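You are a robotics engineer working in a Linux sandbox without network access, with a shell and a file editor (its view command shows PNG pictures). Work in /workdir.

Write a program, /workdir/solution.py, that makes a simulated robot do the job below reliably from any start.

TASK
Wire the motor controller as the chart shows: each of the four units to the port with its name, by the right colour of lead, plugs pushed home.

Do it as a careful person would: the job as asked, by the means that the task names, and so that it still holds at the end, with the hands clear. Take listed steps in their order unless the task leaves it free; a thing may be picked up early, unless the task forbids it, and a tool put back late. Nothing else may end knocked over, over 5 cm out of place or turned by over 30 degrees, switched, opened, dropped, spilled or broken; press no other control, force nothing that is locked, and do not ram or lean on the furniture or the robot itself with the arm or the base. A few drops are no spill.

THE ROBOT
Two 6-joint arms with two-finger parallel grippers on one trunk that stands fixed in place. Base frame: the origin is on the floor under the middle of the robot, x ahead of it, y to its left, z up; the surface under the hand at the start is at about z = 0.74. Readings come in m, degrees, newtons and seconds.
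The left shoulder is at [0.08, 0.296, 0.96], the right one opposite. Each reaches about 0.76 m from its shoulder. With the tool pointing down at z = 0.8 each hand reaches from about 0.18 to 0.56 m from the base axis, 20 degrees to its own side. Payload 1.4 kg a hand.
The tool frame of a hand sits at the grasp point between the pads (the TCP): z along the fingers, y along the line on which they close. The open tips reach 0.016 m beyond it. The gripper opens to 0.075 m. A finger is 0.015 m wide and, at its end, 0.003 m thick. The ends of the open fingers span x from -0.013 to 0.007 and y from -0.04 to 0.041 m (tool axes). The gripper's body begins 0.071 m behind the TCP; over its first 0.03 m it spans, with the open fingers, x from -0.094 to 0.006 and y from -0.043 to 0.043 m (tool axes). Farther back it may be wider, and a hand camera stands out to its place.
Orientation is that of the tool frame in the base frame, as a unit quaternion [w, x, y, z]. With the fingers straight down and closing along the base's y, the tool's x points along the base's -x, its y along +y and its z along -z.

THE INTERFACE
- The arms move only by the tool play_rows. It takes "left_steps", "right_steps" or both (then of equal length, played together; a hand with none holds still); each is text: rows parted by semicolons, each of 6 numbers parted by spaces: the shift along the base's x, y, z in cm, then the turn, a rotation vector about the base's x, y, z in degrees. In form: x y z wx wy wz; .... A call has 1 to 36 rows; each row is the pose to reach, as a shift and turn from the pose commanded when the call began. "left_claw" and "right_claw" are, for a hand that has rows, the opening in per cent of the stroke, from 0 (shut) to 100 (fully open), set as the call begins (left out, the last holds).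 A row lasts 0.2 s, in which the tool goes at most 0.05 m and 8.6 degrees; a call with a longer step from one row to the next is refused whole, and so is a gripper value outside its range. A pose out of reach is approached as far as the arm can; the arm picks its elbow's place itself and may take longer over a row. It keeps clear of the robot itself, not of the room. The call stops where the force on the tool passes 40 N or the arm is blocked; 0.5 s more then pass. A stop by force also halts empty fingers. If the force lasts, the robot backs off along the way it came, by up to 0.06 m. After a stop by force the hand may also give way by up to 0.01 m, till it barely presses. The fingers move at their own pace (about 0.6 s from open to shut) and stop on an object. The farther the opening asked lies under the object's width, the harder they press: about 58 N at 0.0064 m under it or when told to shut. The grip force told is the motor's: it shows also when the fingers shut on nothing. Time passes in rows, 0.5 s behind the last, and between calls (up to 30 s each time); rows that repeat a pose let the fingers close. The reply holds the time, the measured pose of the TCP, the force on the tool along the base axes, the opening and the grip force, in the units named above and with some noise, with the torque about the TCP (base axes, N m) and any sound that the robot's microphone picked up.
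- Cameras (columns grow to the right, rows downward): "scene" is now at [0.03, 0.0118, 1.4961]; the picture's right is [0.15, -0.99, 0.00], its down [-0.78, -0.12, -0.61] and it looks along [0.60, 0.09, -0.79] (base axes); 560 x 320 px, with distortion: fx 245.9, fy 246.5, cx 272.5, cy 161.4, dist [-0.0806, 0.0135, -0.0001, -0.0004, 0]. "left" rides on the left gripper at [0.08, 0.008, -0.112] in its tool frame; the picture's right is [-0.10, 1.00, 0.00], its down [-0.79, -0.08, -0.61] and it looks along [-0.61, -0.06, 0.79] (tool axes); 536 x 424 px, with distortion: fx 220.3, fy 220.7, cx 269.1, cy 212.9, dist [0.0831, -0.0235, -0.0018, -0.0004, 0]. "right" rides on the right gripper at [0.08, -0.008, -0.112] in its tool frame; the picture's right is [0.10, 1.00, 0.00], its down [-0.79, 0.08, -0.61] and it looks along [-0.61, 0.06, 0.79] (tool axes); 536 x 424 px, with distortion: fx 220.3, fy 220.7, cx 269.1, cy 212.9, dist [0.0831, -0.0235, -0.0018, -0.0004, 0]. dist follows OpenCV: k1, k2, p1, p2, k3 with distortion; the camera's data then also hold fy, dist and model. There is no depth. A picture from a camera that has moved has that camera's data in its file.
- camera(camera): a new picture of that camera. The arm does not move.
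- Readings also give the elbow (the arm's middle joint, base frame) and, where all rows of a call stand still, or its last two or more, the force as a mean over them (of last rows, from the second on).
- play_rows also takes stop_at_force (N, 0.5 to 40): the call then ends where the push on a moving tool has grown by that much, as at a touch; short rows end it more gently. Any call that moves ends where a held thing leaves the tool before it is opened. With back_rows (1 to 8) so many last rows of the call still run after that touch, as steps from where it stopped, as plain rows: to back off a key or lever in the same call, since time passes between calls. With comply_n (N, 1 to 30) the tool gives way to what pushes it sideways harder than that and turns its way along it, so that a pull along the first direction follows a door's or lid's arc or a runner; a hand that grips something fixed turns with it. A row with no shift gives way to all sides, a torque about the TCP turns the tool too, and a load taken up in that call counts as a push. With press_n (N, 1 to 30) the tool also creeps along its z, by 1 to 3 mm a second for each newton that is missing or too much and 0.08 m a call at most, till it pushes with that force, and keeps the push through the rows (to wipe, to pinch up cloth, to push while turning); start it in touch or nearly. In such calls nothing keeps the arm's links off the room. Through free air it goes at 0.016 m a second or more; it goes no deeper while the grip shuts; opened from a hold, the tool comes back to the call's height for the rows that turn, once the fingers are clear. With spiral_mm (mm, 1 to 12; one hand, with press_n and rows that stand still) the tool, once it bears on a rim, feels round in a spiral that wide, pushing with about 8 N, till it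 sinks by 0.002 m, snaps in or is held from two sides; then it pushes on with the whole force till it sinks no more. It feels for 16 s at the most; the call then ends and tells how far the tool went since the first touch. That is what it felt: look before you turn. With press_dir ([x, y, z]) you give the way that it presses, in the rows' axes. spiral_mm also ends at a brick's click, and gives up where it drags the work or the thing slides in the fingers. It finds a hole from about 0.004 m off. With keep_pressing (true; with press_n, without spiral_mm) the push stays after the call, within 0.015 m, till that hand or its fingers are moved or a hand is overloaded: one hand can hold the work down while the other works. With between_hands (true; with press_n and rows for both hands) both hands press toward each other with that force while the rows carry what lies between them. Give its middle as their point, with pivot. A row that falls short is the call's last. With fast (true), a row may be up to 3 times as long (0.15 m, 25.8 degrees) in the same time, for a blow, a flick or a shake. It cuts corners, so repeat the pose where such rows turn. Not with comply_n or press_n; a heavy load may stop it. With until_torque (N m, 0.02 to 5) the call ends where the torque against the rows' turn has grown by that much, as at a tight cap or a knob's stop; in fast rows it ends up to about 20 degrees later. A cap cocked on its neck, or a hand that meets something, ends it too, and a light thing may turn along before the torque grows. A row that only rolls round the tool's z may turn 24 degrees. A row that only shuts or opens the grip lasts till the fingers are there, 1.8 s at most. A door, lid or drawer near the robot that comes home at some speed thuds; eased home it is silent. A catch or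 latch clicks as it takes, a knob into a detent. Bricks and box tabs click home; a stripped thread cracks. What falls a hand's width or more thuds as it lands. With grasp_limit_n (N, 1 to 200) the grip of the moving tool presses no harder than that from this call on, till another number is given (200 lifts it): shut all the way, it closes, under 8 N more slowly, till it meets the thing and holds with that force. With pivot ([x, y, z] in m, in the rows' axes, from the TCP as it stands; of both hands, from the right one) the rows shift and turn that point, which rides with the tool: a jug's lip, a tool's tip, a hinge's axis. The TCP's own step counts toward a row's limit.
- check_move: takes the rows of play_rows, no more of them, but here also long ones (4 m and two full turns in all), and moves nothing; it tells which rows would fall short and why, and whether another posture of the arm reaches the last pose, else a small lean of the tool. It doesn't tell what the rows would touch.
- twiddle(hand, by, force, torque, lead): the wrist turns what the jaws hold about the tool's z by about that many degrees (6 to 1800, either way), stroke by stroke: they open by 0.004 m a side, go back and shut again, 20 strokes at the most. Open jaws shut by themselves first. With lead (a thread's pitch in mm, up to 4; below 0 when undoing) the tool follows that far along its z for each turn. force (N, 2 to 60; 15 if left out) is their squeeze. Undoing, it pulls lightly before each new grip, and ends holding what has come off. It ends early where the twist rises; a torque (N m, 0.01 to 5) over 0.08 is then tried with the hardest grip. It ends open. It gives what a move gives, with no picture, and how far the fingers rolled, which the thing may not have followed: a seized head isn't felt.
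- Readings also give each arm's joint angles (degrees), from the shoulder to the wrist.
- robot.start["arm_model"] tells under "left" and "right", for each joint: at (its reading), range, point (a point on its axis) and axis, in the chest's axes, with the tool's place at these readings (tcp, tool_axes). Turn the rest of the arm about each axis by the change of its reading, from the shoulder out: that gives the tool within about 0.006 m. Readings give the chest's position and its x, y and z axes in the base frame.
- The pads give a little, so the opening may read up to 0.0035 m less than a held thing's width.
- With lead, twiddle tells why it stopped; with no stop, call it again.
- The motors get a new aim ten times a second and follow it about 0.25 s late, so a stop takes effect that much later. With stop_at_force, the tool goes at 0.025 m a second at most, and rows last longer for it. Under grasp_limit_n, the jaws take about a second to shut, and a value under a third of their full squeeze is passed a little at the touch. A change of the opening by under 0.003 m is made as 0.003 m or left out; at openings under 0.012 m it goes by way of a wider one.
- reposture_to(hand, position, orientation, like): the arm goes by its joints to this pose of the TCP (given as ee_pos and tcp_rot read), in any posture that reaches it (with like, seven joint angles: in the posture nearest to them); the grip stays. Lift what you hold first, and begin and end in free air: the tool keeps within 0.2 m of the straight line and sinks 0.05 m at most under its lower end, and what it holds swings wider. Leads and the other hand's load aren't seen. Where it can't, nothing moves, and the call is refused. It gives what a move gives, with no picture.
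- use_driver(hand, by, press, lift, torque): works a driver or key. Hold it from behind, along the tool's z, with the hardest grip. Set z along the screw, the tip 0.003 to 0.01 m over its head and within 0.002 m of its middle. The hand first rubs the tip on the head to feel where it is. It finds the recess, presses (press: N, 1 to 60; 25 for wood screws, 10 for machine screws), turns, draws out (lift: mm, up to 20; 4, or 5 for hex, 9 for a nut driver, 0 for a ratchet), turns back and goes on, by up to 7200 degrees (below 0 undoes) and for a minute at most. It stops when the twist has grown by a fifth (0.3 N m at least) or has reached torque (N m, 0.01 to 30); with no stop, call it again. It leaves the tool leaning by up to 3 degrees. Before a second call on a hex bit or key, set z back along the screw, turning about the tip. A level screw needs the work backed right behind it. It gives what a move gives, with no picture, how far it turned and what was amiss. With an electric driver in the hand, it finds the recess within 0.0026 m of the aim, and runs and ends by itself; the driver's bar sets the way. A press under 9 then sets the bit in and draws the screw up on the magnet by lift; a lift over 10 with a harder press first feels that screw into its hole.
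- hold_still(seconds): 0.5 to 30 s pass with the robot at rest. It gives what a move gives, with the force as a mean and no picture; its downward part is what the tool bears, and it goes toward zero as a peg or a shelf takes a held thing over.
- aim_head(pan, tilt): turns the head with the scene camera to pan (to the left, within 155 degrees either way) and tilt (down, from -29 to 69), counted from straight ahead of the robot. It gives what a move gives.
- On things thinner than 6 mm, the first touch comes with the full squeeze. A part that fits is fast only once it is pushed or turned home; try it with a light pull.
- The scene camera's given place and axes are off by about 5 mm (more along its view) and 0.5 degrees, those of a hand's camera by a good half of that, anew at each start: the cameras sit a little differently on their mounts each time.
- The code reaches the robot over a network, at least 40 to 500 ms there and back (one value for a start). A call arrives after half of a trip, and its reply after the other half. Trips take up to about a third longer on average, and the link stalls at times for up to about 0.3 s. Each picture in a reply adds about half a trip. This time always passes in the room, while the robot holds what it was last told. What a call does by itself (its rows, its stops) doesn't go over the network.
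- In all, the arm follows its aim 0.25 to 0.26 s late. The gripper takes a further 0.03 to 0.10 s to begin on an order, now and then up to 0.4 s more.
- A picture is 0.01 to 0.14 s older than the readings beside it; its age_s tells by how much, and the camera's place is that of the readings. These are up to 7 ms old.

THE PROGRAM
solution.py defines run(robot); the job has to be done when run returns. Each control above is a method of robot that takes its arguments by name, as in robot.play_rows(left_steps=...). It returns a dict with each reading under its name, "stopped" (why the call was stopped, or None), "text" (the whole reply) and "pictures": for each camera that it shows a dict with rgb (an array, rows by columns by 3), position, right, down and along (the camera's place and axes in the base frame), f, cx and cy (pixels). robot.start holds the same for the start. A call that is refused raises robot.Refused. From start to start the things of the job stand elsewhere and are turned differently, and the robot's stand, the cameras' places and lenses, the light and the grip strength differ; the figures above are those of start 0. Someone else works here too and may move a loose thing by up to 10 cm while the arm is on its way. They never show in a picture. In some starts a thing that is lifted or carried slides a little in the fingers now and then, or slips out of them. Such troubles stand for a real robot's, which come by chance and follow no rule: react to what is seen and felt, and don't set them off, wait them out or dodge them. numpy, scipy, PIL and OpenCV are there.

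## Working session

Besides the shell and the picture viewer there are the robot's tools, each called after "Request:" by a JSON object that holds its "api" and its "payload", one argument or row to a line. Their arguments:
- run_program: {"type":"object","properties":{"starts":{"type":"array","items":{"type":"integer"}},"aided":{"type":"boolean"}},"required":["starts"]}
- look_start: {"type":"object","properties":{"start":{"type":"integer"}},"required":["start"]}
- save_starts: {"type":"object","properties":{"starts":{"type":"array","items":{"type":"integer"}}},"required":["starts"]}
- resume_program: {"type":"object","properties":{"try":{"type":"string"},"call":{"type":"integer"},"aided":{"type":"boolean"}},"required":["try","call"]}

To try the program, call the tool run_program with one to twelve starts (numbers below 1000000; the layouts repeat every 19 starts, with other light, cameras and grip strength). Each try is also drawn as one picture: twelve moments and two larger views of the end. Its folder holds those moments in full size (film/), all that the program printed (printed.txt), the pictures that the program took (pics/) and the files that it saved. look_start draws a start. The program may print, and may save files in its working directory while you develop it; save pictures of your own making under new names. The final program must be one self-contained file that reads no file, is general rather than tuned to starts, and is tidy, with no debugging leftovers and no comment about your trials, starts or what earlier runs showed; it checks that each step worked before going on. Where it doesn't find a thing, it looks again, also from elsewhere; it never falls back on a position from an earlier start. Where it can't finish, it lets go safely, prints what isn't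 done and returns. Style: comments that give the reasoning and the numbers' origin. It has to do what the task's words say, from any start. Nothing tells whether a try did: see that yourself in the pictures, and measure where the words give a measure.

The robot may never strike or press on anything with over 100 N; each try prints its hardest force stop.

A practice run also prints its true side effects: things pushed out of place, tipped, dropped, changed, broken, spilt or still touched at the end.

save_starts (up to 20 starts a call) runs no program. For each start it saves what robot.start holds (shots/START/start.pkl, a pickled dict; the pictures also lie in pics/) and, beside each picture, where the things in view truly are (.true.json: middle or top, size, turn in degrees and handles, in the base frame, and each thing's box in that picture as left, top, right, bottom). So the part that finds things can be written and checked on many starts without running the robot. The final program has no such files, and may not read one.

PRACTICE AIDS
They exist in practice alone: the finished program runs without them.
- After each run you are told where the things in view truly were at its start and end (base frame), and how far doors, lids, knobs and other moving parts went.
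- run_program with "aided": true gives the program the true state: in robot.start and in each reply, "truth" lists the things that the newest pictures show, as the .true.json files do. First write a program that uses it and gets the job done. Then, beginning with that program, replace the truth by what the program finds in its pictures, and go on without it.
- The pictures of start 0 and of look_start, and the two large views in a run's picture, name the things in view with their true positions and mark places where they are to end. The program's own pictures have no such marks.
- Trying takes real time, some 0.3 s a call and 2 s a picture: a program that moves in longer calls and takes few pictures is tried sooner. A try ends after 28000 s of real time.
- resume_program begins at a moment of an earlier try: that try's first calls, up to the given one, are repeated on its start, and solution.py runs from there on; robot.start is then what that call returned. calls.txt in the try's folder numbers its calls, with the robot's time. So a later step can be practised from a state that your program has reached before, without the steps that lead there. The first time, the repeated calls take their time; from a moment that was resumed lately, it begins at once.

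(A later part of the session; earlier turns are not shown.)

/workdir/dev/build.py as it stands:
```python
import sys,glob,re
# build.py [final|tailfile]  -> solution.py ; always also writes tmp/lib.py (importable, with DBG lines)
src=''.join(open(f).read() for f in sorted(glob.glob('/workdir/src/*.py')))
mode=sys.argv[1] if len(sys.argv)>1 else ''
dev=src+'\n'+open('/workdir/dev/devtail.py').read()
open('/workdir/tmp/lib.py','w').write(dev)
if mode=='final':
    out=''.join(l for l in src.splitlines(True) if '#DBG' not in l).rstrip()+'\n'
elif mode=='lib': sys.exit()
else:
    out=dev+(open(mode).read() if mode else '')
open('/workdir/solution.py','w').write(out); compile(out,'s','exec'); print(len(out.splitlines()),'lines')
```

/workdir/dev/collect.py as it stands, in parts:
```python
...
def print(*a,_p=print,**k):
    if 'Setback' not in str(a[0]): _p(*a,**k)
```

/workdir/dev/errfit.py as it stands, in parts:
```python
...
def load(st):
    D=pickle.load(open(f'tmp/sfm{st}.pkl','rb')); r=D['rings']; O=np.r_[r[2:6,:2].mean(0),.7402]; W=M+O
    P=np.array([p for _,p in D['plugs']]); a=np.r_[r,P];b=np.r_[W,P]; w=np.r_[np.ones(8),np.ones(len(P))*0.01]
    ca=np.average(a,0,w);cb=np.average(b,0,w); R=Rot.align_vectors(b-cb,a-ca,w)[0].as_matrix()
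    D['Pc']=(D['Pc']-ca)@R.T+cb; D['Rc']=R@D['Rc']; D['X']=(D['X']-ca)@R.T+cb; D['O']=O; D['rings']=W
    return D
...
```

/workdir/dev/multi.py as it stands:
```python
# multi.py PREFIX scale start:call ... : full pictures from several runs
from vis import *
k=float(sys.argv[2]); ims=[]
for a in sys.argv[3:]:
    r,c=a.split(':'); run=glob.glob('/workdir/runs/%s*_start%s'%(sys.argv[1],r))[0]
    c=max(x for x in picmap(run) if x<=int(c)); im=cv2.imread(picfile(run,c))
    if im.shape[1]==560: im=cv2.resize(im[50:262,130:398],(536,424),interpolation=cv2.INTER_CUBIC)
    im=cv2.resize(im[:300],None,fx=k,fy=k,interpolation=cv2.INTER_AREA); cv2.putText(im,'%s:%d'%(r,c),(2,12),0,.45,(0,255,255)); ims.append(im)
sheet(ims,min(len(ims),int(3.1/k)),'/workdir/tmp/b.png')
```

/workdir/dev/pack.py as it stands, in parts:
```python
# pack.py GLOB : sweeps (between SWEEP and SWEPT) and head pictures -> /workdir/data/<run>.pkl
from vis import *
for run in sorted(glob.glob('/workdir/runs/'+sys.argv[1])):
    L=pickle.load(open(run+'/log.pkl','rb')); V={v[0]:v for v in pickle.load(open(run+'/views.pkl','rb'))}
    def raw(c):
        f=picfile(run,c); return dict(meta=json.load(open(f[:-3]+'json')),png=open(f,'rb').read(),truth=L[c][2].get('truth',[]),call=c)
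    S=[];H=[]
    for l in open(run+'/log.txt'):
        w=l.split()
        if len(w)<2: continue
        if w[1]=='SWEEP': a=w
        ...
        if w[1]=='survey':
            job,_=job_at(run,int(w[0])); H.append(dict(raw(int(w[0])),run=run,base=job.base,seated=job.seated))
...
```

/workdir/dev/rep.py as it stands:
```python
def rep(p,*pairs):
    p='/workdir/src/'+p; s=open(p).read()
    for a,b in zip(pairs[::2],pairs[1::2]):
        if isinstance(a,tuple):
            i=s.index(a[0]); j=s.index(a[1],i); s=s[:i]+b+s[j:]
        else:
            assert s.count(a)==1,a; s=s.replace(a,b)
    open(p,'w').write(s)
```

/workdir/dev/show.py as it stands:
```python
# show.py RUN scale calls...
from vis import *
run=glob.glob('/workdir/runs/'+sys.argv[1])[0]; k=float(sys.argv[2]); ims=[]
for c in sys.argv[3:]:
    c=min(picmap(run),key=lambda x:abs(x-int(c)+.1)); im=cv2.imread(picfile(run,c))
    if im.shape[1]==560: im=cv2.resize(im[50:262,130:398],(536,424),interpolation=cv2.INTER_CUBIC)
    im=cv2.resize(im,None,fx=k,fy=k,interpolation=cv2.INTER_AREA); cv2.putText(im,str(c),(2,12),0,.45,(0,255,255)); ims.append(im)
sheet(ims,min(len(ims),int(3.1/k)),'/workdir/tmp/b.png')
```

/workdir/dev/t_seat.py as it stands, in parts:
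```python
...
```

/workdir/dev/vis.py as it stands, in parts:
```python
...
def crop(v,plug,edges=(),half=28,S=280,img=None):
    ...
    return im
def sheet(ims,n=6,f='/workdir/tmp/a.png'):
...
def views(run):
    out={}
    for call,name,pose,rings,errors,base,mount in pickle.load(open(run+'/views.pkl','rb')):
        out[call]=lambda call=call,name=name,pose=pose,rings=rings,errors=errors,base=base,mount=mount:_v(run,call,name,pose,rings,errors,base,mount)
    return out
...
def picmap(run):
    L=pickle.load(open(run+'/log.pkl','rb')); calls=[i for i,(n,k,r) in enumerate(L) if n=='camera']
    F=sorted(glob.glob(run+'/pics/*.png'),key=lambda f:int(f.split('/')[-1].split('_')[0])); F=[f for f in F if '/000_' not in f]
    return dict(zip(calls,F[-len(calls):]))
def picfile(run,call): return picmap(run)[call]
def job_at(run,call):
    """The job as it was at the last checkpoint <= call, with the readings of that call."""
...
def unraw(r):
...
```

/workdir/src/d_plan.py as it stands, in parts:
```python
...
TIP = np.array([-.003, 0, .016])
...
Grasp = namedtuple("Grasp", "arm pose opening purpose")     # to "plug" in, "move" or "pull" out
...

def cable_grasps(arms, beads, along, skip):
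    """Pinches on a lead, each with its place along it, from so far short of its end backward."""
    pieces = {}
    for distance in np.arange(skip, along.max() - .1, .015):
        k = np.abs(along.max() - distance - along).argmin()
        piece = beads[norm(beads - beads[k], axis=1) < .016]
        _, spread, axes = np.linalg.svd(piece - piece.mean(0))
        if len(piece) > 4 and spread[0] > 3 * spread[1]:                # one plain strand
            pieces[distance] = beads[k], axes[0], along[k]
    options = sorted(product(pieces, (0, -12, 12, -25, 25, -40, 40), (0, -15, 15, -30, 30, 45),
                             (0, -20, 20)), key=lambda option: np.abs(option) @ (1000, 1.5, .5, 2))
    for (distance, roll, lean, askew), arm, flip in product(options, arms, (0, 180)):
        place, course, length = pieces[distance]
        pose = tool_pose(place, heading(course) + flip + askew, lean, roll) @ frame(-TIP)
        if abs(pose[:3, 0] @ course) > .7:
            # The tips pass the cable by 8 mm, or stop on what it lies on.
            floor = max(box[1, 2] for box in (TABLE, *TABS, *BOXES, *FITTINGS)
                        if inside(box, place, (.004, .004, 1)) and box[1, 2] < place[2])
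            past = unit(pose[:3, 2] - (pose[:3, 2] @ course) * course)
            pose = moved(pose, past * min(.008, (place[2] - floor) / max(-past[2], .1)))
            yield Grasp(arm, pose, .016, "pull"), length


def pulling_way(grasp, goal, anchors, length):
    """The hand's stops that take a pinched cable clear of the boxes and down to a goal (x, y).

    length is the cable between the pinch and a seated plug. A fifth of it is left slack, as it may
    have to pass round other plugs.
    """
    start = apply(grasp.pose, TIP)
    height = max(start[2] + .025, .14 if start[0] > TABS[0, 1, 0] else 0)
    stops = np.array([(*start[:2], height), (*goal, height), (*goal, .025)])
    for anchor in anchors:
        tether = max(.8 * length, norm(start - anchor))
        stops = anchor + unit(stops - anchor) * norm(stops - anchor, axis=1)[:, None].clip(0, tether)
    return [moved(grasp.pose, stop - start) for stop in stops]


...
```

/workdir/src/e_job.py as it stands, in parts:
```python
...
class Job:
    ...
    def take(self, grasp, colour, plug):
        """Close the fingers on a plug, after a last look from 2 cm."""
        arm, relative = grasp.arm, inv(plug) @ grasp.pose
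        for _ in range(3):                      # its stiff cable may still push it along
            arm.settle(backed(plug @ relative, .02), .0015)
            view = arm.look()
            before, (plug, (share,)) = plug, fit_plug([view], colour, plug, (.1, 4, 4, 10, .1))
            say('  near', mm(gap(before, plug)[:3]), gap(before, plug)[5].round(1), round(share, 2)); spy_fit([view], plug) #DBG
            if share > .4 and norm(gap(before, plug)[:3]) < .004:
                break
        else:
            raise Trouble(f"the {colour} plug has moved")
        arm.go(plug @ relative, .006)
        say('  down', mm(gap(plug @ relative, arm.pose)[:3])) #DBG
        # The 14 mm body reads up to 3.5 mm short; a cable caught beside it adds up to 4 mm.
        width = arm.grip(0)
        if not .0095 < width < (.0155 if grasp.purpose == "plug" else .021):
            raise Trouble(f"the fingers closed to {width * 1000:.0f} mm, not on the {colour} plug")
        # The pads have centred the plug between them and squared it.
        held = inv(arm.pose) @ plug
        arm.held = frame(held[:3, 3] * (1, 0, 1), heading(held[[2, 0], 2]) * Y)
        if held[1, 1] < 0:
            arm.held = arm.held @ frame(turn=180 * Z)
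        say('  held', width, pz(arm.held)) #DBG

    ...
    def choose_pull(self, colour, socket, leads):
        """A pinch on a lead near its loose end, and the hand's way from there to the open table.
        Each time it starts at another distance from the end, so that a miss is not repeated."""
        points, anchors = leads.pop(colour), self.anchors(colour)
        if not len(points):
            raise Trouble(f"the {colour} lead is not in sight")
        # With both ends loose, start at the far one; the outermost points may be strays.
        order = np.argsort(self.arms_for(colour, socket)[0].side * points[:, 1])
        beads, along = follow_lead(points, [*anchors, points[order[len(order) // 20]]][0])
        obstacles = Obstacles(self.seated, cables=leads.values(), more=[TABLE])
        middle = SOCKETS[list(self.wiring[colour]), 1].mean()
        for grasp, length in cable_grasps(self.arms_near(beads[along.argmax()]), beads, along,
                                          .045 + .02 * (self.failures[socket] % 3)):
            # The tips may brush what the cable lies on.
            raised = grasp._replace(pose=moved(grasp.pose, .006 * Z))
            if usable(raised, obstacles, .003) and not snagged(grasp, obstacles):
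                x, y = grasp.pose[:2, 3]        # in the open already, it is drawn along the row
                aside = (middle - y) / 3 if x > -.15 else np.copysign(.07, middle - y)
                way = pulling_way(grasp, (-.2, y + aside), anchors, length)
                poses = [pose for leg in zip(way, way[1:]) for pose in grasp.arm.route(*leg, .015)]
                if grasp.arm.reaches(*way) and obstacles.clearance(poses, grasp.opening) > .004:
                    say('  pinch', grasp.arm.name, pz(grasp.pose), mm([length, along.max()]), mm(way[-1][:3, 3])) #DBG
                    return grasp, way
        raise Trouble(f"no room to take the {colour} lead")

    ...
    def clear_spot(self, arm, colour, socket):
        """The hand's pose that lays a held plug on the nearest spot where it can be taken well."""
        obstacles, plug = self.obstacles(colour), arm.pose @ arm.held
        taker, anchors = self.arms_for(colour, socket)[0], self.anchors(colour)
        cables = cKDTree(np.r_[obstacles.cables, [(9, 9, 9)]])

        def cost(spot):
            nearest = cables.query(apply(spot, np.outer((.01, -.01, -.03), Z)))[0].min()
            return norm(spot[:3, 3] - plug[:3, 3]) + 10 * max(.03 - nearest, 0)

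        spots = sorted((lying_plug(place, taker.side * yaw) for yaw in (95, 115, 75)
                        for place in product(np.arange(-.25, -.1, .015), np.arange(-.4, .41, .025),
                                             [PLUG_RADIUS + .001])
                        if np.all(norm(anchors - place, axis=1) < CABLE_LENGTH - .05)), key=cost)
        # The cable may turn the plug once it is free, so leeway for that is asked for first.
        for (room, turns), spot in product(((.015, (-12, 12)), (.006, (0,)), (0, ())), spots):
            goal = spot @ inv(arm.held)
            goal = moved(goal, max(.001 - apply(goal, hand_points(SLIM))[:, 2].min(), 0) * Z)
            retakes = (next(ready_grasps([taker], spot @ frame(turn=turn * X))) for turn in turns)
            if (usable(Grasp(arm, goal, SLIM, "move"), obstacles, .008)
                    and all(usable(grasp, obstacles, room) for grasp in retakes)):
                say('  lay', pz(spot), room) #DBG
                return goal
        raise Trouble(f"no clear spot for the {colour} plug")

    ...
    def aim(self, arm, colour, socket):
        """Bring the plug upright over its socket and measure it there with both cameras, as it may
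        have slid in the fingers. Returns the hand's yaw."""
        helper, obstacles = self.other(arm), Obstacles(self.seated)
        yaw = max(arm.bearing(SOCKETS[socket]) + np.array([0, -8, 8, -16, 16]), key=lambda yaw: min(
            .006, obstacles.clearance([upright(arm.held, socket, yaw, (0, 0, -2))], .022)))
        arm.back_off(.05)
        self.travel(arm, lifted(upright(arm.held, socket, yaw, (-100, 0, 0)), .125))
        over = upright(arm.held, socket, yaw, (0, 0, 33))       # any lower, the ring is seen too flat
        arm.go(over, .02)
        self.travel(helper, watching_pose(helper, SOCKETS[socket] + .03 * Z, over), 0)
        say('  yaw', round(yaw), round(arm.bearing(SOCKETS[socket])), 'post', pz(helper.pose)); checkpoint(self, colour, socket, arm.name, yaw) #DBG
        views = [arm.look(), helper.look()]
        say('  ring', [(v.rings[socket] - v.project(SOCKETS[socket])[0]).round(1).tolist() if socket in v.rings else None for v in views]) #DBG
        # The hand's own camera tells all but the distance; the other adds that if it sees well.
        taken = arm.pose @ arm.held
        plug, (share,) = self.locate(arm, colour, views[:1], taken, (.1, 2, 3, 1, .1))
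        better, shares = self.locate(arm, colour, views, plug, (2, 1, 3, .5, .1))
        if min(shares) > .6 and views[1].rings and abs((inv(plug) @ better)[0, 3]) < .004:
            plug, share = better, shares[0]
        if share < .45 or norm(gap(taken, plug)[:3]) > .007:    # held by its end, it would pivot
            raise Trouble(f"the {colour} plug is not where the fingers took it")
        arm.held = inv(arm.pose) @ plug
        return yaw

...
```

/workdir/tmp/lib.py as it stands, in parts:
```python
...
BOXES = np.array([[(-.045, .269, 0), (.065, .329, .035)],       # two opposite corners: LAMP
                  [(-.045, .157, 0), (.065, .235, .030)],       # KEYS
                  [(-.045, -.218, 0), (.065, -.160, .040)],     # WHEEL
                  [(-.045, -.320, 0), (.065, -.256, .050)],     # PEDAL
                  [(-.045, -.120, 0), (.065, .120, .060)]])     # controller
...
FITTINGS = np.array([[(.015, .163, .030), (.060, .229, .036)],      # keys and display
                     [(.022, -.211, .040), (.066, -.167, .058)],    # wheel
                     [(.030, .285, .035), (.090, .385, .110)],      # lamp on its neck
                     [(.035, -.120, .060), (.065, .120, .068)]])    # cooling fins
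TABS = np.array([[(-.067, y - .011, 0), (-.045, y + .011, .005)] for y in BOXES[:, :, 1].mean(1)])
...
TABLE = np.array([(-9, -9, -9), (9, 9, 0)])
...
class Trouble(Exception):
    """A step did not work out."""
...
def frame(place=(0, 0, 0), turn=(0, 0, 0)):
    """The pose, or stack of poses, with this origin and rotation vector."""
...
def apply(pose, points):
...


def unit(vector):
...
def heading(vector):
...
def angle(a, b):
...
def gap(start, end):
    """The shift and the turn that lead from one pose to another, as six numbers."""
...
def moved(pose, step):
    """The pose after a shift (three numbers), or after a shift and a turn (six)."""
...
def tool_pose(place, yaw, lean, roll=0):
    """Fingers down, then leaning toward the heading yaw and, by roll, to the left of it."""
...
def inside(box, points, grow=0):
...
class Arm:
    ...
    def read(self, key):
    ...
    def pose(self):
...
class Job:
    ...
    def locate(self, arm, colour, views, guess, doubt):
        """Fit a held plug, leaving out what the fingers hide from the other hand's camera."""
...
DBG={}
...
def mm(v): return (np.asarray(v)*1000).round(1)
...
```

Request:
{"api": "run_program", "payload": {
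  "starts": [19,23,25,36],
  "aided": true
}}

```text
start 19: the program ran to its end; ended at 947 s after 548 calls; force stops 0; side effects: none; picture: runs/033_start19/film.png
truly, at the start (base frame, m): yellow lead middle [0.403, 0.141, 0.743]; yellow plug middle [0.409, 0.405, 0.747], turned 171.0 degrees; yellow plug middle [0.397, -0.124, 0.747], turned 7.0 degrees; red lead middle [0.354, -0.012, 0.743]; red plug middle [0.3, 0.245, 0.747], turned 30.0 degrees; red plug middle [0.38, -0.275, 0.747], turned 176.0 degrees; blue lead middle [0.332, 0.069, 0.744]; blue plug middle [0.328, 0.33, 0.747], turned 14.0 degrees; blue plug middle [0.355, -0.186, 0.747], turned -161.0 degrees; green lead middle [0.451, -0.026, 0.743]; green plug middle [0.437, 0.238, 0.747], turned 13.0 degrees; green plug middle [0.483, -0.286, 0.747], turned 96.0 degrees
truly, at the end (base frame, m): yellow lead middle [0.606, 0.229, 0.843]; yellow plug middle [0.527, 0.36, 0.79], turned 9.0 degrees; yellow plug middle [0.533, 0.086, 0.815], turned -134.0 degrees; red lead middle [0.576, -0.057, 0.884]; red plug middle [0.533, 0.138, 0.815], turned -18.0 degrees; red plug middle [0.527, -0.23, 0.805], turned 161.0 degrees; blue lead middle [0.507, 0.127, 0.8]; blue plug middle [0.527, 0.257, 0.786], turned 6.0 degrees; blue plug middle [0.533, -0.018, 0.815], turned -145.0 degrees; green lead middle [0.523, -0.097, 0.801]; green plug middle [0.527, -0.13, 0.795], turned 106.0 degrees
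All eight plugs are home.

start 23: the program ran to its end; ended at 1743 s after 1020 calls; force stops 0; side effects: none; picture: runs/033_start23/film.png
truly, at the start (base frame, m): yellow lead middle [0.412, -0.041, 0.747]; yellow plug middle [0.457, 0.198, 0.748], turned 15.0 degrees; yellow plug middle [0.362, -0.281, 0.747], turned -162.0 degrees; red lead middle [0.384, -0.047, 0.743]; red plug middle [0.341, 0.21, 0.747], turned 6.0 degrees; red plug middle [0.43, -0.305, 0.747], turned 14.0 degrees; blue lead middle [0.459, 0.188, 0.743]; blue plug middle [0.456, 0.453, 0.747], turned 9.0 degrees; blue plug middle [0.463, -0.076, 0.747], turned 173.0 degrees; green lead middle [0.417, 0.075, 0.743]; green plug middle [0.397, 0.339, 0.747], turned 15.0 degrees; green plug middle [0.435, -0.189, 0.747], turned 12.0 degrees
truly, at the end (base frame, m): yellow lead middle [0.516, 0.205, 0.809]; yellow plug middle [0.527, 0.359, 0.79], turned -89.0 degrees; yellow plug middle [0.533, 0.086, 0.815], turned 122.0 degrees; red lead middle [0.498, -0.049, 0.824]; red plug middle [0.533, 0.137, 0.816], turned -21.0 degrees; red plug middle [0.526, -0.23, 0.806], turned 178.0 degrees; blue lead middle [0.515, 0.139, 0.801]; blue plug middle [0.527, 0.257, 0.785], turned -6.0 degrees; blue plug middle [0.533, -0.018, 0.816], turned -150.0 degrees; green lead middle [0.492, 0.145, 0.792]; green plug middle [0.533, 0.034, 0.815], turned -34.0 degrees; green plug middle [0.386, 0.185, 0.748], turned -69.0 degrees
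Not plugged in: WHEEL unit

start 25: the program ran to its end; ended at 1414 s after 668 calls; force stops 0; side effects: none; picture: runs/033_start25/film.png
truly, at the start (base frame, m): yellow lead middle [0.42, -0.125, 0.743]; yellow plug middle [0.472, 0.134, 0.747], turned 143.0 degrees; yellow plug middle [0.368, -0.385, 0.747], turned -3.0 degrees; red lead middle [0.346, -0.048, 0.743]; red plug middle [0.329, 0.216, 0.747], turned 176.0 degrees; red plug middle [0.368, -0.312, 0.747], turned 12.0 degrees; blue lead middle [0.356, 0.118, 0.744]; blue plug middle [0.343, 0.381, 0.747], turned 9.0 degrees; blue plug middle [0.322, -0.139, 0.747], turned -22.0 degrees; green lead middle [0.428, 0.089, 0.743]; green plug middle [0.436, 0.354, 0.747], turned 6.0 degrees; green plug middle [0.423, -0.175, 0.747], turned 179.0 degrees
truly, at the end (base frame, m): yellow lead middle [0.585, 0.147, 0.821]; yellow plug middle [0.527, 0.31, 0.79], turned -167.0 degrees; yellow plug middle [0.534, 0.036, 0.816], turned -129.0 degrees; red lead middle [0.581, -0.084, 0.866]; red plug middle [0.534, 0.088, 0.816], turned 154.0 degrees; red plug middle [0.527, -0.28, 0.805], turned 94.0 degrees; blue lead middle [0.563, 0.08, 0.837]; blue plug middle [0.527, 0.207, 0.785], turned -8.0 degrees; blue plug middle [0.533, -0.068, 0.816], turned 177.0 degrees; green lead middle [0.536, -0.06, 0.84]; green plug middle [0.533, -0.016, 0.816], turned -88.0 degrees; green plug middle [0.527, -0.18, 0.795], turned 97.0 degrees
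All eight plugs are home.

start 36: the program ran to its end; ended at 697 s after 391 calls; force stops 0; side effects: none; picture: runs/033_start36/film.png
truly, at the start (base frame, m): yellow lead middle [0.388, -0.033, 0.744]; yellow plug middle [0.389, 0.23, 0.747], turned -175.0 degrees; yellow plug middle [0.379, -0.297, 0.747], turned 6.0 degrees; red lead middle [0.321, 0.012, 0.743]; red plug middle [0.311, 0.276, 0.747], turned 174.0 degrees; red plug middle [0.332, -0.253, 0.747], turned 10.0 degrees; blue lead middle [0.395, -0.036, 0.743]; blue plug middle [0.35, 0.223, 0.747], turned 8.0 degrees; blue plug middle [0.445, -0.295, 0.747], turned -178.0 degrees; green lead middle [0.421, 0.079, 0.744]; green plug middle [0.439, 0.343, 0.747], turned 5.0 degrees; green plug middle [0.363, -0.176, 0.747], turned 151.0 degrees
truly, at the end (base frame, m): yellow lead middle [0.505, 0.175, 0.806]; yellow plug middle [0.527, 0.31, 0.79], turned 6.0 degrees; yellow plug middle [0.533, 0.036, 0.815], turned -151.0 degrees; red lead middle [0.578, -0.108, 0.877]; red plug middle [0.533, 0.088, 0.815], turned -23.0 degrees; red plug middle [0.527, -0.28, 0.805], turned 153.0 degrees; blue lead middle [0.491, 0.069, 0.8]; blue plug middle [0.527, 0.207, 0.785], turned -9.0 degrees; blue plug middle [0.533, -0.068, 0.816], turned -148.0 degrees; green lead middle [0.528, -0.033, 0.84]; green plug middle [0.527, -0.18, 0.795], turned 65.0 degrees
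All eight plugs are home.
```

```bash
cd /workdir && cp tmp/final_v1.py solution.py && cd dev && python tr.py '033*'; python pack.py '033*' | cut -c1-200; grep -v "look\|fit\|see\|near\|down\|ring\|yaw\|tap\|SWE\|held" ../runs/033_start23/log.txt | sed -n 5,62p | sed 's/survey.*\(g([^)]*)\).*/survey \1/' | cut -c1-130
```

```text
19 gp:t20 gu:L gu:!SLIP@136 gu:D gu:L gu:tt!BLOCKED@263L gu:t13 yp:t17 yu:t13 bp:t17 bu:t17 rp:t17 ru:t13 1119s
23 gp:t17 gu:!SLIP@113 gu:D gu:ttttt!NOHOLE@250L gu:t23r!NOSNAP@303L gu:L gu:!WIDTH@352 yp:t20 yu:L yu:t13 bu:t13 bp:!SLIP@507 bp:D bp:t23 rp:t13 ru:!SLIP@660 ru:D!WIDTH@721 ru:Lx2 ru:t13 gu:Lx12 2289s
25 gp:!SLIP@75 gu:t17 gp:D gp:t17 yp:!SLIP@227 yu:t13 yp:D yp:L yp:t17 bu:t13 bp:t17 rp:!SLIP@472 ru:t13 rp:D!WIDTH@567 rp:D rp:t13 1456s
36 gp:!SLIP@74 gp:L gp:t13 gu:t13 yp:t13 yu:t13 bp:t13 bu:t13 rp:t17 ru:t13 972s
/033_start19 [(143, '-', 20)] 14
/033_start23 [(120, '-', 20), (513, '-', 20), (672, '-', 20)] 33
/033_start25 [(120, '-', 20), (271, '-', 20), (516, '-', 20), (573, '-', 20)] 17
/033_start36 [] 11
60 survey g(-132,284,88)
60 == green WHEEL port
63   grasp left plug [-135.1  273.4   15.2] az 92 el -58.0
89    ! play_rows None snap
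91   PUSH 17 [ -8.4  -0.4 -20.8] [-1.  0. 20.]
99 survey g(-102,-261,-75)
99 == green WHEEL unit
104   grasp right plug [ -97.8 -257.1   17.4] az -79 el -57.1
113 DROP 0
113 TROUBLE injected: it leaves
120 survey r(-106,-363,-85) r(-191,157,85) y(-183,-366,-107) y(-74,142,94) b(-73,-135,-84) b(-72,398,84) ev 6:0.48
120 == green WHEEL unit
161   pinch right [  21.5 -200.8   74.2] az -50 el -75.0 [434.1 497.8] [-200.8 -168.7   41.2]
167   drag 0.0015
168    way 0.0015 [-0.3, 0.8, -1.9]
169    way 0.0015 [3.0, 4.9, 1.0]
170    way 0.0015 [-0.8, -2.1, 1.6]
175 survey g(-202,-242,147)
175 == green WHEEL unit
180   grasp right plug [-195.3 -246.8   17.5] az 138 el -60.0
250 TROUBLE the green plug does not find the hole of the WHEEL unit
254   lay [-145. -300.    8.] az -75 el 0.0 0.015
267 survey g(-161,-322,-74)
267 == green WHEEL unit
272   grasp right plug [-161.1 -316.6   17.2] az -64 el -57.1
301   PUSH 23r [-15.5   3.3 -22.9] [-1.  1. 21.]
303 TROUBLE the plug does not snap into the WHEEL unit
307   lay [-190. -175.    8.] az -75 el 0.0 0.015
320 survey g(-229,-177,40)
320 == green WHEEL unit
323   grasp right move [-225.7 -182.9   18. ] az 41 el -90.0
328   lay [-220. -175.    8.] az -75 el 0.0 0.015
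339 survey g(-228,-179,-28)
339 == green WHEEL unit
344   grasp right plug [-228.1 -181.2   15.2] az -29 el -58.0
352 TROUBLE the fingers closed to 0 mm, not on the green plug
359 survey g(-228,-179,-27)
359 == yellow LAMP port
362   grasp right plug [-188.8 -357.7   15.2] az -82 el -58.0
388    ! play_rows None snap
390   PUSH 20 [ -8.9   2.8 -21.5] [ 8.  7. 14.]
398 survey g(-182,-60,-92)
398 == yellow LAMP unit
401   grasp left move [-102.3  132.7   18.2] az -67 el -75.0
405   lay [-115.  125.    8.] az 75 el 0.0 0.015
416 survey g(-182,-59,-93)
416 == yellow LAMP unit
420   grasp left plug [-118.6  143.7   19.2] az 82 el -55.0
443    ! play_rows None snap
445   PUSH 13 [-10.6  -0.1 -24.6] [-5. -0. 23.]
453 survey g(-146,96,110)
453 == blue KEYS unit
461   grasp left plug [-77.1 387.6  15.4] az 80 el -61.0
485    ! play_rows None snap
487   PUSH 13 [-10.2   0.5 -23.3] [-2.  0. 22.]
495 survey g(-148,103,112)
495 == blue KEYS port
498   grasp right plug [-115.1 -107.    17.7] az -65 el -60.0
```

```bash
cd /workdir/dev; cat > lg.sh <<'E'
# lg.sh RUN from to [grep -v pattern]
awk -v a=$2 -v b=$3 '$1>=a && $1<=b' /workdir/runs/$1/log.txt | grep -v "${4:-XXXX}" | tr -s ' ' | cut -c1-150
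E
sh lg.sh 033_start23 176 303 "survey"; sh lg.sh 033_start23 340 352; sh lg.sh 033_start23 800 1030 "look\|see\|near\|down\|held\|==" | head -16
```

```text
177 see [-199.1 -243.1 7. ] az 152 el -0.0 [0.79]
180 grasp right plug [-195.3 -246.8 17.5] az 138 el -60.0
183 near [-3. -3.4 0. ] 9.1 0.79
186 near [ 0.1 -2.3 0. ] 9.0 0.79
187 down [-0.6 -0.6 2.2]
188 held 0.0137 [-3.1 0. 12.3] az 0 el 29.5
193 yaw 19 19 post [ 27.3 -107.9 192.7] az -35 el -45.7
195 ring [[-0.1, -0.1], [0.0, 0.0]]
195 fit [-0. -1.6 -1.6] [ 1. -0.] [0.79] TRUE [-11. -1. 0.] tilt 10
195 fit [-4.3 0.1 0.3] [ 0.2 -0. ] [0.76 0.65] TRUE [-7. 0. 1.] tilt 10
205 look l [] [0. 0. 0.] [0. 0. 0.]
205 fit [-1.7 0. -2. ] [ 0. -0.] [0.38] TRUE [-7. 0. 0.] tilt 10
205 tap 0.7 0 [0.3 0.1 0.8] [-0.3 1.8 -4.5] sunk 1.5
213 look l [] [0. 0. 0.] [0. 0. 0.]
213 fit [-1.6 0. -2.3] [ 0. -0.] [0.44] TRUE [-7. 0. 0.] tilt 10
213 tap 0.7 1.5 [0.5 1.9 1.4] [ 0. 2.5 -4.6] sunk 1.2
225 fit [-2.1 0. -3.6] [ 0. -0.] [0.53] TRUE [-6. -2. -1.] tilt 9
225 tap 0.7 -1.5 [ 1.2 -1.3 1.9] [ 0.8 -1.6 -4.3] sunk -0.1
235 fit [ 0.2 0. -3.4] [-0. -0.] [0.44] TRUE [-6. 1. -1.] tilt 9
235 tap 3 0 [3.5 0.2 1.3] [ 4.2 2.3 -5.4] sunk 0.1
247 fit [-3.1 0. -2.6] [ 0. -0.] [0.44] TRUE [-7. -1. -0.] tilt 10
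247 tap -2 0 [-2.2 0.4 1.2] [-2.1 0.5 -4.9] sunk 0.9
250 TROUBLE the green plug does not find the hole of the WHEEL unit
254 lay [-145. -300. 8.] az -75 el 0.0 0.015
267 == green WHEEL unit
269 look r [] [0. 0. 0.] [0. 0. 0.]
269 see [-159.3 -323.4 7. ] az -49 el -0.0 [0.73]
271 look r [] [0. 0. 0.] [0. 0. 0.]
271 see [-158.6 -322.1 7. ] az -52 el -0.0 [1.]
272 grasp right plug [-161.1 -316.6 17.2] az -64 el -57.1
274 look r [] [0. 0. 0.] [0. 0. 0.]
274 near [ 0.4 -1.2 -0. ] 0.1 0.69
275 down [0.1 0.6 0.7]
276 held 0.0139 [-1.6 0. 12.2] az 0 el 32.3
280 yaw 19 19 post [ 13.6 -73.8 169.3] az -32 el -55.6
282 ring [[-0.1, -0.1], [-0.0, -0.1]]
282 fit [ 0. -2.1 0.8] [-0.6 0. ] [0.69] TRUE [-14. -2. 2.] tilt 38
282 fit [-6.2 0.3 -0.7] [-0. 0.] [0.64 0.25] TRUE [-8. -0. 1.] tilt 38
292 fit [-6.4 0. -0.4] [-0. -0.] [0.29] TRUE [-13. -1. -4.] tilt 36
292 tap 0.7 0 [ 0.7 -0.7 0.7] [ -6.5 1.2 -11. ] sunk 3.1
301 PUSH 23r [-15.5 3.3 -22.9] [-1. 1. 21.]
303 TROUBLE the plug does not snap into the WHEEL unit
343 look r [] [0. 0. 0.] [0. 0. 0.]
343 see [-222.9 -184. 7.1] az -29 el -0.0 [0.79]
344 grasp right plug [-228.1 -181.2 15.2] az -29 el -58.0
350 look r [] [0. 0. 0.] [0. 0. 0.]
350 near [0.1 0.1 0. ] 0.7 0.79
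351 down [-9.8 -0.2 48. ]
352 TROUBLE the fingers closed to 0 mm, not on the green plug
801 fit [ 0.2 -0. 0.8] [0. 0.] [0.74] TRUE [-9. 1. 0.] tilt 3
801 tap 0.7 0 [ 0.4 -0.1 1.5] [-2.5 0.9 -8. ] sunk 4.3
802 ! play_rows None snap
804 PUSH 13 [ -9.3 2.6 -22.2] [ 2. 2. 18.]
812 survey g(-106,119,67) ev 6:0.47 4:0.56
815 grasp left move [-104.8 117. 18. ] az -111 el -90.0
820 lay [-115. 125. 8.] az -95 el 0.0 0
831 survey g(-127,121,-97) ev 6:0.49 4:0.50
834 grasp left move [-127.5 113.5 17.9] az 85 el -90.0
838 lay [-130. 125. 8.] az -95 el 0.0 0
847 survey g(-136,127,-103) ev 6:0.49 4:0.52
850 grasp left move [-135.6 120.1 17.9] az 81 el -90.0
855 lay [-130. 125. 8.] az -95 el 0.0 0
864 survey g(-136,123,-104) ev 6:0.49 4:0.52
867 grasp left move [-135.4 116.4 17.9] az 83 el -90.0
872 lay [-130. 125. 8.] az -95 el 0.0 0
```

```bash
cd /workdir/dev; cat t_tv.py; cat fits.py
```

```text
# t_tv.py run:from,to ... : crops about the socket in all hand views
from vis import *
ims=[]
for a in sys.argv[2:]:
    r,c=a.split(':'); lo,hi=map(int,c.split(',')); run=glob.glob('/workdir/runs/%s*_start%s'%(sys.argv[1],r))[0]; V=views(run)
    for l in open(run+'/log.txt'):
        w=l.split()
        if len(w)>1 and w[1]=='==' and int(w[0])<=lo: k=SOCKET_NAMES.index(w[3]+' '+w[4])
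    row=[]
    for c in [x for x in V if lo<=x<=hi][:8]:
        v=V[c](); u=v.project(SOCKETS[k]+.018*Z)[0]; kk=norm(v.pose[:3,3]-SOCKETS[k])*10; S=190; M=np.array([[kk,0,S/2-kk*u[0]],[0,kk,S/2-kk*u[1]]])
        im=cv2.warpAffine(v.rgb*1.5,M,(S,S),flags=cv2.INTER_CUBIC).clip(0,255).astype(np.uint8)[...,::-1].copy()
        cv2.drawMarker(im,tuple(np.int32(M@np.r_[v.project(SOCKETS[k])[0],1])),(255,255,0),0,6); cv2.putText(im,'%s:%d'%(r,c),(2,12),0,.4,(0,255,255)); row.append(im)
    ims+=row+[row[0]*0]*(8-len(row))
sheet(ims,8)
# fits.py RUN [from to] : crops of plug fits
from vis import *
run=glob.glob('/workdir/runs/'+sys.argv[1])[0]; lo,hi=map(int,sys.argv[2:4]) if len(sys.argv)>2 else (0,9999)
V=views(run); ims=[]
for F in pickle.load(open(run+'/fits.pkl','rb')):
    for call,pose,plug,edges in F:
        if lo<=call<=hi and (len(sys.argv)<5 or eval(sys.argv[4])):
            v=V[call](); v.pose=pose; im=crop(v,plug,edges,half=220*.03/norm(pose[:3,3]-plug[:3,3]),S=210); cv2.putText(im,str(call),(2,12),0,.45,(0,255,255)); ims.append(im)
sheet(ims[:32],8)
```

```bash
cd /workdir/dev; python show.py 033_start23 .6 175 186 194 195 267 271 274 281 282 847
```

```text
(no output)
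```

View /workdir/tmp/b.png

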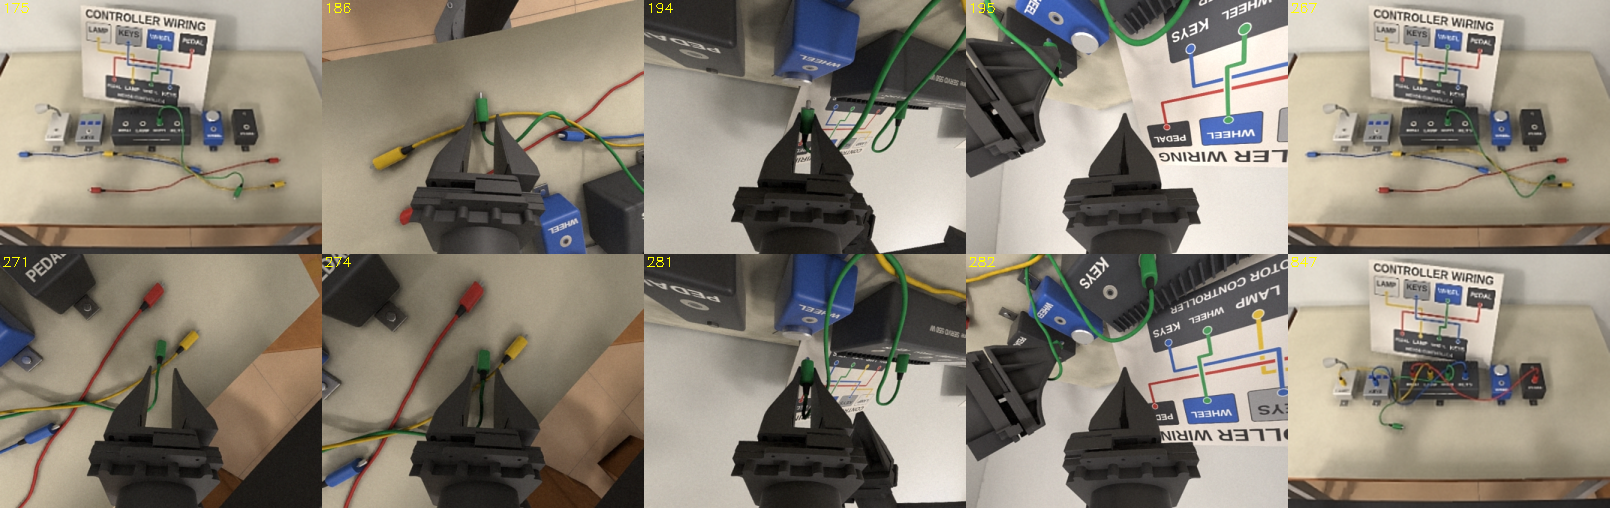

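```bash
cd /workdir/dev; sh lg.sh 033_start19 196 268 "survey\|look\|=="; echo; sh lg.sh 033_start23 712 775 "look\|==\|fit\|near\|see"; echo; sh lg.sh 033_start25 556 625 "survey\|=="; python t_seat.py '03[23]*'; python multi.py 033 .6 19:222 19:235 19:236 23:717 25:563
```

```text
201 see [-153.2 -233.6 6.9] az 10 el -0.0 [1.]
202 grasp right move [-156.1 -234.1 17.9] az 10 el -90.0
205 near [-0.7 -0.1 -0. ] 1.1 0.85
206 down [0.8 0.7 0.4]
207 held 0.0132 [-2.2 -0. 10.9] az 180 el -0.4
207 lay [-235. -225. 8.] az -75 el 0.0 0.015
220 see [-241.8 -221.7 7.1] az -67 el -0.0 [1.]
221 grasp right plug [-244.2 -216.2 15.2] az -67 el -58.0
224 near [ 0.5 -0.6 0. ] -0.0 0.83
225 down [-0.6 1.6 0.2]
226 held 0.0132 [ 1.3 0. 10.6] az 0 el 32.3
230 yaw 23 23 post [ 4.9 -79. 166.5] az -31 el -55.7
232 ring [[-0.0, -0.0], [-0.0, 0.0]]
232 fit [-0. 0.1 3.4] [ 0.2 -0. ] [0.79] TRUE [ 8. -9. -0.] tilt 11
232 fit [-3.4 0.1 -0.3] [-0. -0.] [0.81 0.47] TRUE [11. -8. -0.] tilt 11
245 fit [-1.1 0. -1.6] [-0. -0.] [0.7] TRUE [10. -8. -0.] tilt 21
245 tap 0.7 0 [ 0.3 -0.5 0.6] [ 2.1 -0.7 -5.3] sunk 1.9
257 fit [-1.5 0. -0.3] [0. 0.] [0.4] TRUE [ 7. -9. 0.] tilt 29
257 tap 0.7 1.5 [ 0.1 2. -0.5] [-0.9 1. -6.9] sunk 3.2
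262 ! play_rows stopped in row 3 (right hand): the arm was blocked; the commanded pose is now the measured one None
263 TROUBLE stopped in row 3 (right hand): the arm was blocked; the commanded pose is now the measured one
267 lay [-175. -175. 8.] az -75 el 0.0 0.015

714 SWEPT
714 pinch right [ -48.6 -285.8 66. ] az 40 el -90.0 [447.9 510.2] [-200.6 -225.1 41.6]
721 drag 0.0
721 TROUBLE the fingers closed to 0 mm, not on the red cable
727 survey r(-84,-310,-171) g(-106,118,65) ev 6:0.48 1:0.58
736 grasp right move [ -80.2 -309.6 18.6] az 21 el -57.9
747 down [1.4 0.8 2. ]
748 held 0.0146 [-7.1 0. 19.8] az 180 el 30.7
748 lay [-115. -325. 8.] az -75 el 0.0 0.015
759 survey r(-136,-301,157) g(-106,118,65) ev 6:0.44 4:0.54
762 grasp right move [-133.6 -302.9 18.1] az -19 el -90.0
765 down [ 0.1 -0.1 0.5]
766 held 0.0148 [-2.9 0. 11.5] az 0 el -0.1
766 lay [-130. -300. 8.] az -75 el 0.0 0.015

557 look r [] [0. 0. 0.] [0. 0. 0.]
557 SWEPT
557 pinch left [-32.6 127.1 74.7] az -97 el -75.0 [451.2 514.5] [-199.1 56.6 39.7]
561 look l [] [0. 0. 0.] [0. 0. 0.]
567 drag 0.0
567 TROUBLE the fingers closed to 0 mm, not on the red cable
573 SWEEP - 0 1 2 3 5 6 7
575 look l [] [0. 0. 0.] [0. 0. 0.]
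585 look l [] [0. 0. 0.] [0. 0. 0.]
587 look l [] [0. 0. 0.] [0. 0. 0.]
589 look l [] [0. 0. 0.] [0. 0. 0.]
596 look r [] [0. 0. 0.] [0. 0. 0.]
598 look r [] [0. 0. 0.] [0. 0. 0.]
600 look r [] [0. 0. 0.] [0. 0. 0.]
604 look r [] [0. 0. 0.] [0. 0. 0.]
606 look r [] [0. 0. 0.] [0. 0. 0.]
608 look r [] [0. 0. 0.] [0. 0. 0.]
610 look r [] [0. 0. 0.] [0. 0. 0.]
612 look r [] [0. 0. 0.] [0. 0. 0.]
614 look r [] [0. 0. 0.] [0. 0. 0.]
614 SWEPT
614 pinch left [-23.5 107.1 72.4] az -83 el -60.0 [429.2 516.1] [-201.2 46.8 37.4]
621 drag 0.0023
622 way 0.0023 [-0.7, 0.2, -2.5]
623 way 0.0023 [5.5, -2.7, -0.2]
624 way 0.0023 [0.8, -0.5, 2.4]Traceback (most recent call last):
  File "/workdir/dev/t_seat.py", line 13, in <module>
    if max(e[1] for e in seq)>16 or seq[-1][2]>3: print(run[-7:],c,col,k,'push',w[2],seq[:3],seq[-1])
       ~~~^^^^^^^^^^^^^^^^^^^
ValueError: max() iterable argument is empty
```

View /workdir/tmp/b.png

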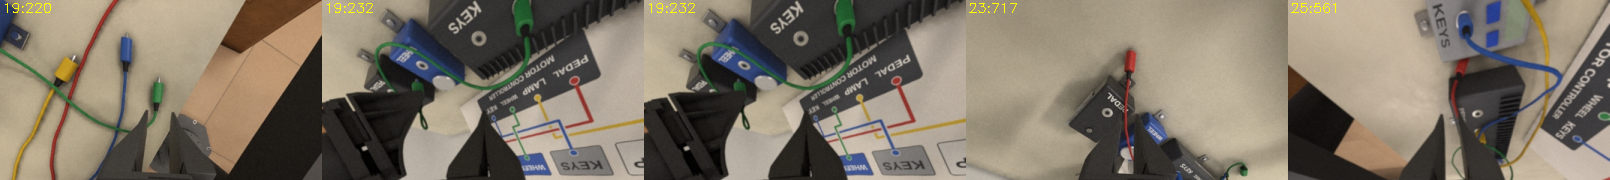

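```bash
cd /workdir/dev; cat > packaim.py <<'E'
# packaim.py GLOB : the two views of each aim -> data/aim/<run>.pkl
from vis import *
import os; os.makedirs('/workdir/data/aim',exist_ok=True)
for run in sorted(glob.glob('/workdir/runs/'+sys.argv[1])):
    L=pickle.load(open(run+'/log.pkl','rb')); V={v[0]:v for v in pickle.load(open(run+'/views.pkl','rb'))}; A=[]
    def raw(c):
        f=picfile(run,c); return dict(meta=json.load(open(f[:-3]+'json')),png=open(f,'rb').read(),truth=L[c][2].get('truth',[]),call=c,v=V[c])
    for l in open(run+'/log.txt'):
        w=l.split()
        if len(w)>1 and w[1]=='ring':
            c=int(w[0]); job,ex=job_at(run,c); arm=job.arms[ex[2]=='right']
            A.append(dict(name=run.split('/')[-1].replace('_start',':')+':%d'%c,views=[raw(c-1),raw(c)],hand=arm.pose,held=arm.held,mount=arm.mount,colour=ex[0],socket=ex[1],taps=0))
        if len(w)>1 and w[1]=='tap': A[-1]['taps']+=1
    pickle.dump(A,open('/workdir/data/aim/%s.pkl'%run.split('/')[-1],'wb'))
E
python packaim.py '03[23]*'; cat >> vis.py <<'E'
def aims(g='*'):
    for f in sorted(glob.glob('/workdir/data/aim/%s.pkl'%g)): yield from pickle.load(open(f,'rb'))
E
cat > t_pitch.py <<'E'
from vis import *
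import lib,types; lib.spy_fit=lambda *a:0
R=[];ims=[]
for a in aims():
    V=[unraw(r) for r in a['views']]; arm=types.SimpleNamespace(pose=a['hand'],mount=a['mount']); job=types.SimpleNamespace(base=V[0].base); c=a['colour']
    taken=a['hand']@a['held']; p,(s0,)=Job.locate(job,arm,c,V[:1],taken,(.1,2,3,1,.1))
    p1,s1=Job.locate(job,arm,c,V,p,(2,1,3,.5,.1)); p2,s2=Job.locate(job,arm,c,V,p1,(3,1,3,.5,15)); E=DBG['fit'][0][1][3]
    t=min((t for v in V for t in v.truth if t['name']==c+' plug'),key=lambda t:norm(apply(V[0].base,t['centre'])-p[:3,3]))
    g=gap(np.eye(4),inv(taken)@p2); R.append((a['name'],a['taps'],t['tilt'],g[4],s1[1],s2[1],*mm(g[:3])))
    if t['tilt']>5 or abs(g[4])>5:
        print('%s taps %d tilt %d fit %.1f shares %.2f %.2f shift %.1f %.1f %.1f'%R[-1]); im=crop(V[1],p2,E,half=220*.03/norm(V[1].pose[:3,3]-p2[:3,3]),S=200); cv2.putText(im,a['name'],(2,12),0,.45,(0,255,255)); ims.append(im)
N=np.array([r[1:] for r in R]); ok=N[:,1]<=5; print(len(N),'normal: tilt',np.bincount(N[ok,1].astype(int)),'pitch mean %.1f sd %.1f'%(N[ok,2].mean(),N[ok,2].std()),'share pct',np.percentile(N[ok,4],[0,5,20,50]),'shift',N[ok,5:].mean(0),N[ok,5:].std(0)); sheet(ims[:16],8)
E
python t_pitch.py
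```

```text
033:19:232 taps 2 tilt 11 fit -8.8 shares 0.53 0.80 shift -2.9 0.2 3.1
033:19:295 taps 1 tilt 8 fit -7.2 shares 0.62 0.96 shift -0.7 0.2 4.2
033:23:195 taps 5 tilt 10 fit 2.6 shares 0.65 0.75 shift -4.0 -1.6 -1.2
033:23:282 taps 1 tilt 38 fit 0.9 shares 0.33 0.58 shift -8.5 -1.8 -0.4
033:25:96 taps 1 tilt 1 fit -10.2 shares 0.56 0.46 shift 1.0 -1.5 0.2
033:25:493 taps 1 tilt 1 fit 11.5 shares 0.29 0.59 shift -5.7 0.5 -1.0
59 normal: tilt [ 8 40  4  2  1] pitch mean -0.4 sd 2.6 share pct [0.4615 0.5848 0.7654 0.9167] shift [ 0.3836 -0.1891  0.2673] [1.294  1.1454 0.894 ]
```

View /workdir/tmp/a.png

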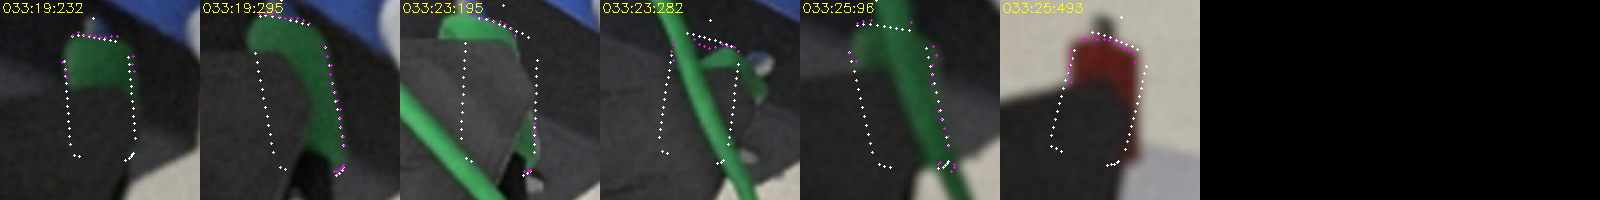

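```bash
cd /workdir/dev && python - <<'E'
from rep import rep
rep('d_plan.py',('def cable_grasps(','def pulling_way('),'''def cable_grasps(arms, beads, along, skip):
    """Pinches on a lead, each with its place along it, from so far short of its end backward.

    The tips pass the cable by 8 mm; where it lies on something they can only bear on that, which
    is less sure.
    """
    pieces = []
    for distance in np.arange(skip, along.max() - .1, .015):
        k = np.abs(along.max() - distance - along).argmin()
        piece = beads[norm(beads - beads[k], axis=1) < .016]
        _, spread, axes = np.linalg.svd(piece - piece.mean(0))
        if len(piece) > 4 and spread[0] > 3 * spread[1]:                # one plain strand
            floor = max(box[1, 2] for box in (TABLE, *TABS, *BOXES, *FITTINGS)
                        if inside(box, beads[k], (.004, .004, 1)) and box[1, 2] < beads[k, 2])
            depth = min(.008, beads[k, 2] - floor + .0015)
            pieces.append((distance + .03 * (depth < .008), k, axes[0], depth))
    options = sorted(product(pieces, (0, -12, 12, -25, 25, -40, 40), (0, -15, 15, -30, 30, 45),
                             (0, -20, 20)),
                     key=lambda option: 1000 * option[0][0] + np.abs(option[1:]) @ (1.5, .5, 2))
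    for ((_, k, course, depth), roll, lean, askew), arm, flip in product(options, arms, (0, 180)):
        pose = tool_pose(beads[k], heading(course) + flip + askew, lean, roll) @ frame(-TIP)
        if abs(pose[:3, 0] @ course) > .7:                              # it runs across the pads
            past = unit(pose[:3, 2] - (pose[:3, 2] @ course) * course)
            yield Grasp(arm, moved(pose, depth * past), .016, "pull"), along[k]


''')
rep('e_job.py','moved(grasp.pose, .006 * Z)','moved(grasp.pose, .007 * Z)',
'''        # The cable may turn the plug once it is free, so leeway for that is asked for first.
        for (room, turns), spot in product(((.015, (-12, 12)), (.006, (0,)), (0, ())), spots):
''','''        # The cable may turn the plug once it is free, so leeway for that is asked for first. If no
        # spot will do, the plug at least goes toward the arm that is to take it.
        onward = sorted(spots, key=lambda spot: norm(spot[:2, 3] - (-.18, .2 * taker.side)))
        for spot, (room, turns) in chain(product(spots, [(.015, (-12, 12))]),
                                         product(spots, [(.006, (0,))]), product(onward, [(0, ())])):
''',
'''        better, shares = self.locate(arm, colour, views, plug, (2, 1, 3, .5, .1))
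''','''        better, shares = self.locate(arm, colour, views, plug, (2, 1, 3, .5, .1))
        pivoted, fits = self.locate(arm, colour, views, better, (3, 1, 3, .5, 15))
        if fits[1] > max(shares[1] + .2, .75):  # little of it shows, so a pivot needs clear proof
            better, shares = pivoted, fits
''',
'''        if share < .45 or norm(gap(taken, plug)[:3]) > .007:    # held by its end, it would pivot
            raise Trouble(f"the {colour} plug is not where the fingers took it")
        arm.held = inv(arm.pose) @ plug
''','''        held = inv(arm.pose) @ plug
        if share < .45 or norm(gap(taken, plug)[:3]) > .007 or not 49 < angle(held[:3, 2], Z) < 65:
            raise Trouble(f"the {colour} plug is not where the fingers took it")
        arm.held = held
''')
E
grep -h " held " ../runs/02[79]*/log.txt ../runs/03[23]*/log.txt | grep "az 0 " | awk '{print int(90-$NF)}' | sort -n | uniq -c | tr '\n' ';' | tr -s ' '
python - <<'E'
s=open('/workdir/dev/t_pitch.py').read()
s=s.replace("    if t['tilt']>5 or abs(g[4])>5:","    if s2[1]>max(s1[1]+.2,.75): print('ADOPT',a['name'],t['tilt'],round(g[4],1),'lean',round(angle((inv(a['hand'])@p2)[:3,2],Z),1))\n    if 0:").replace("; sheet(ims[:16],8)","")
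open('/workdir/dev/t_pitch.py','w').write(s)
E
python build.py lib; python t_pitch.py
```

```text
 1 54; 1 55; 3 56; 113 57; 79 58; 9 59; 19 60; 14 61; 4 62; 1 63; 8 89; 9 90; 3 105; 1 119; 1 120;ADOPT 033:19:232 11 -8.8 lean 66.5
ADOPT 033:19:295 8 -7.2 lean 66.4
59 normal: tilt [ 8 40  4  2  1] pitch mean -0.4 sd 2.6 share pct [0.4615 0.5848 0.7654 0.9167] shift [ 0.3836 -0.1891  0.2673] [1.294  1.1454 0.894 ]
```

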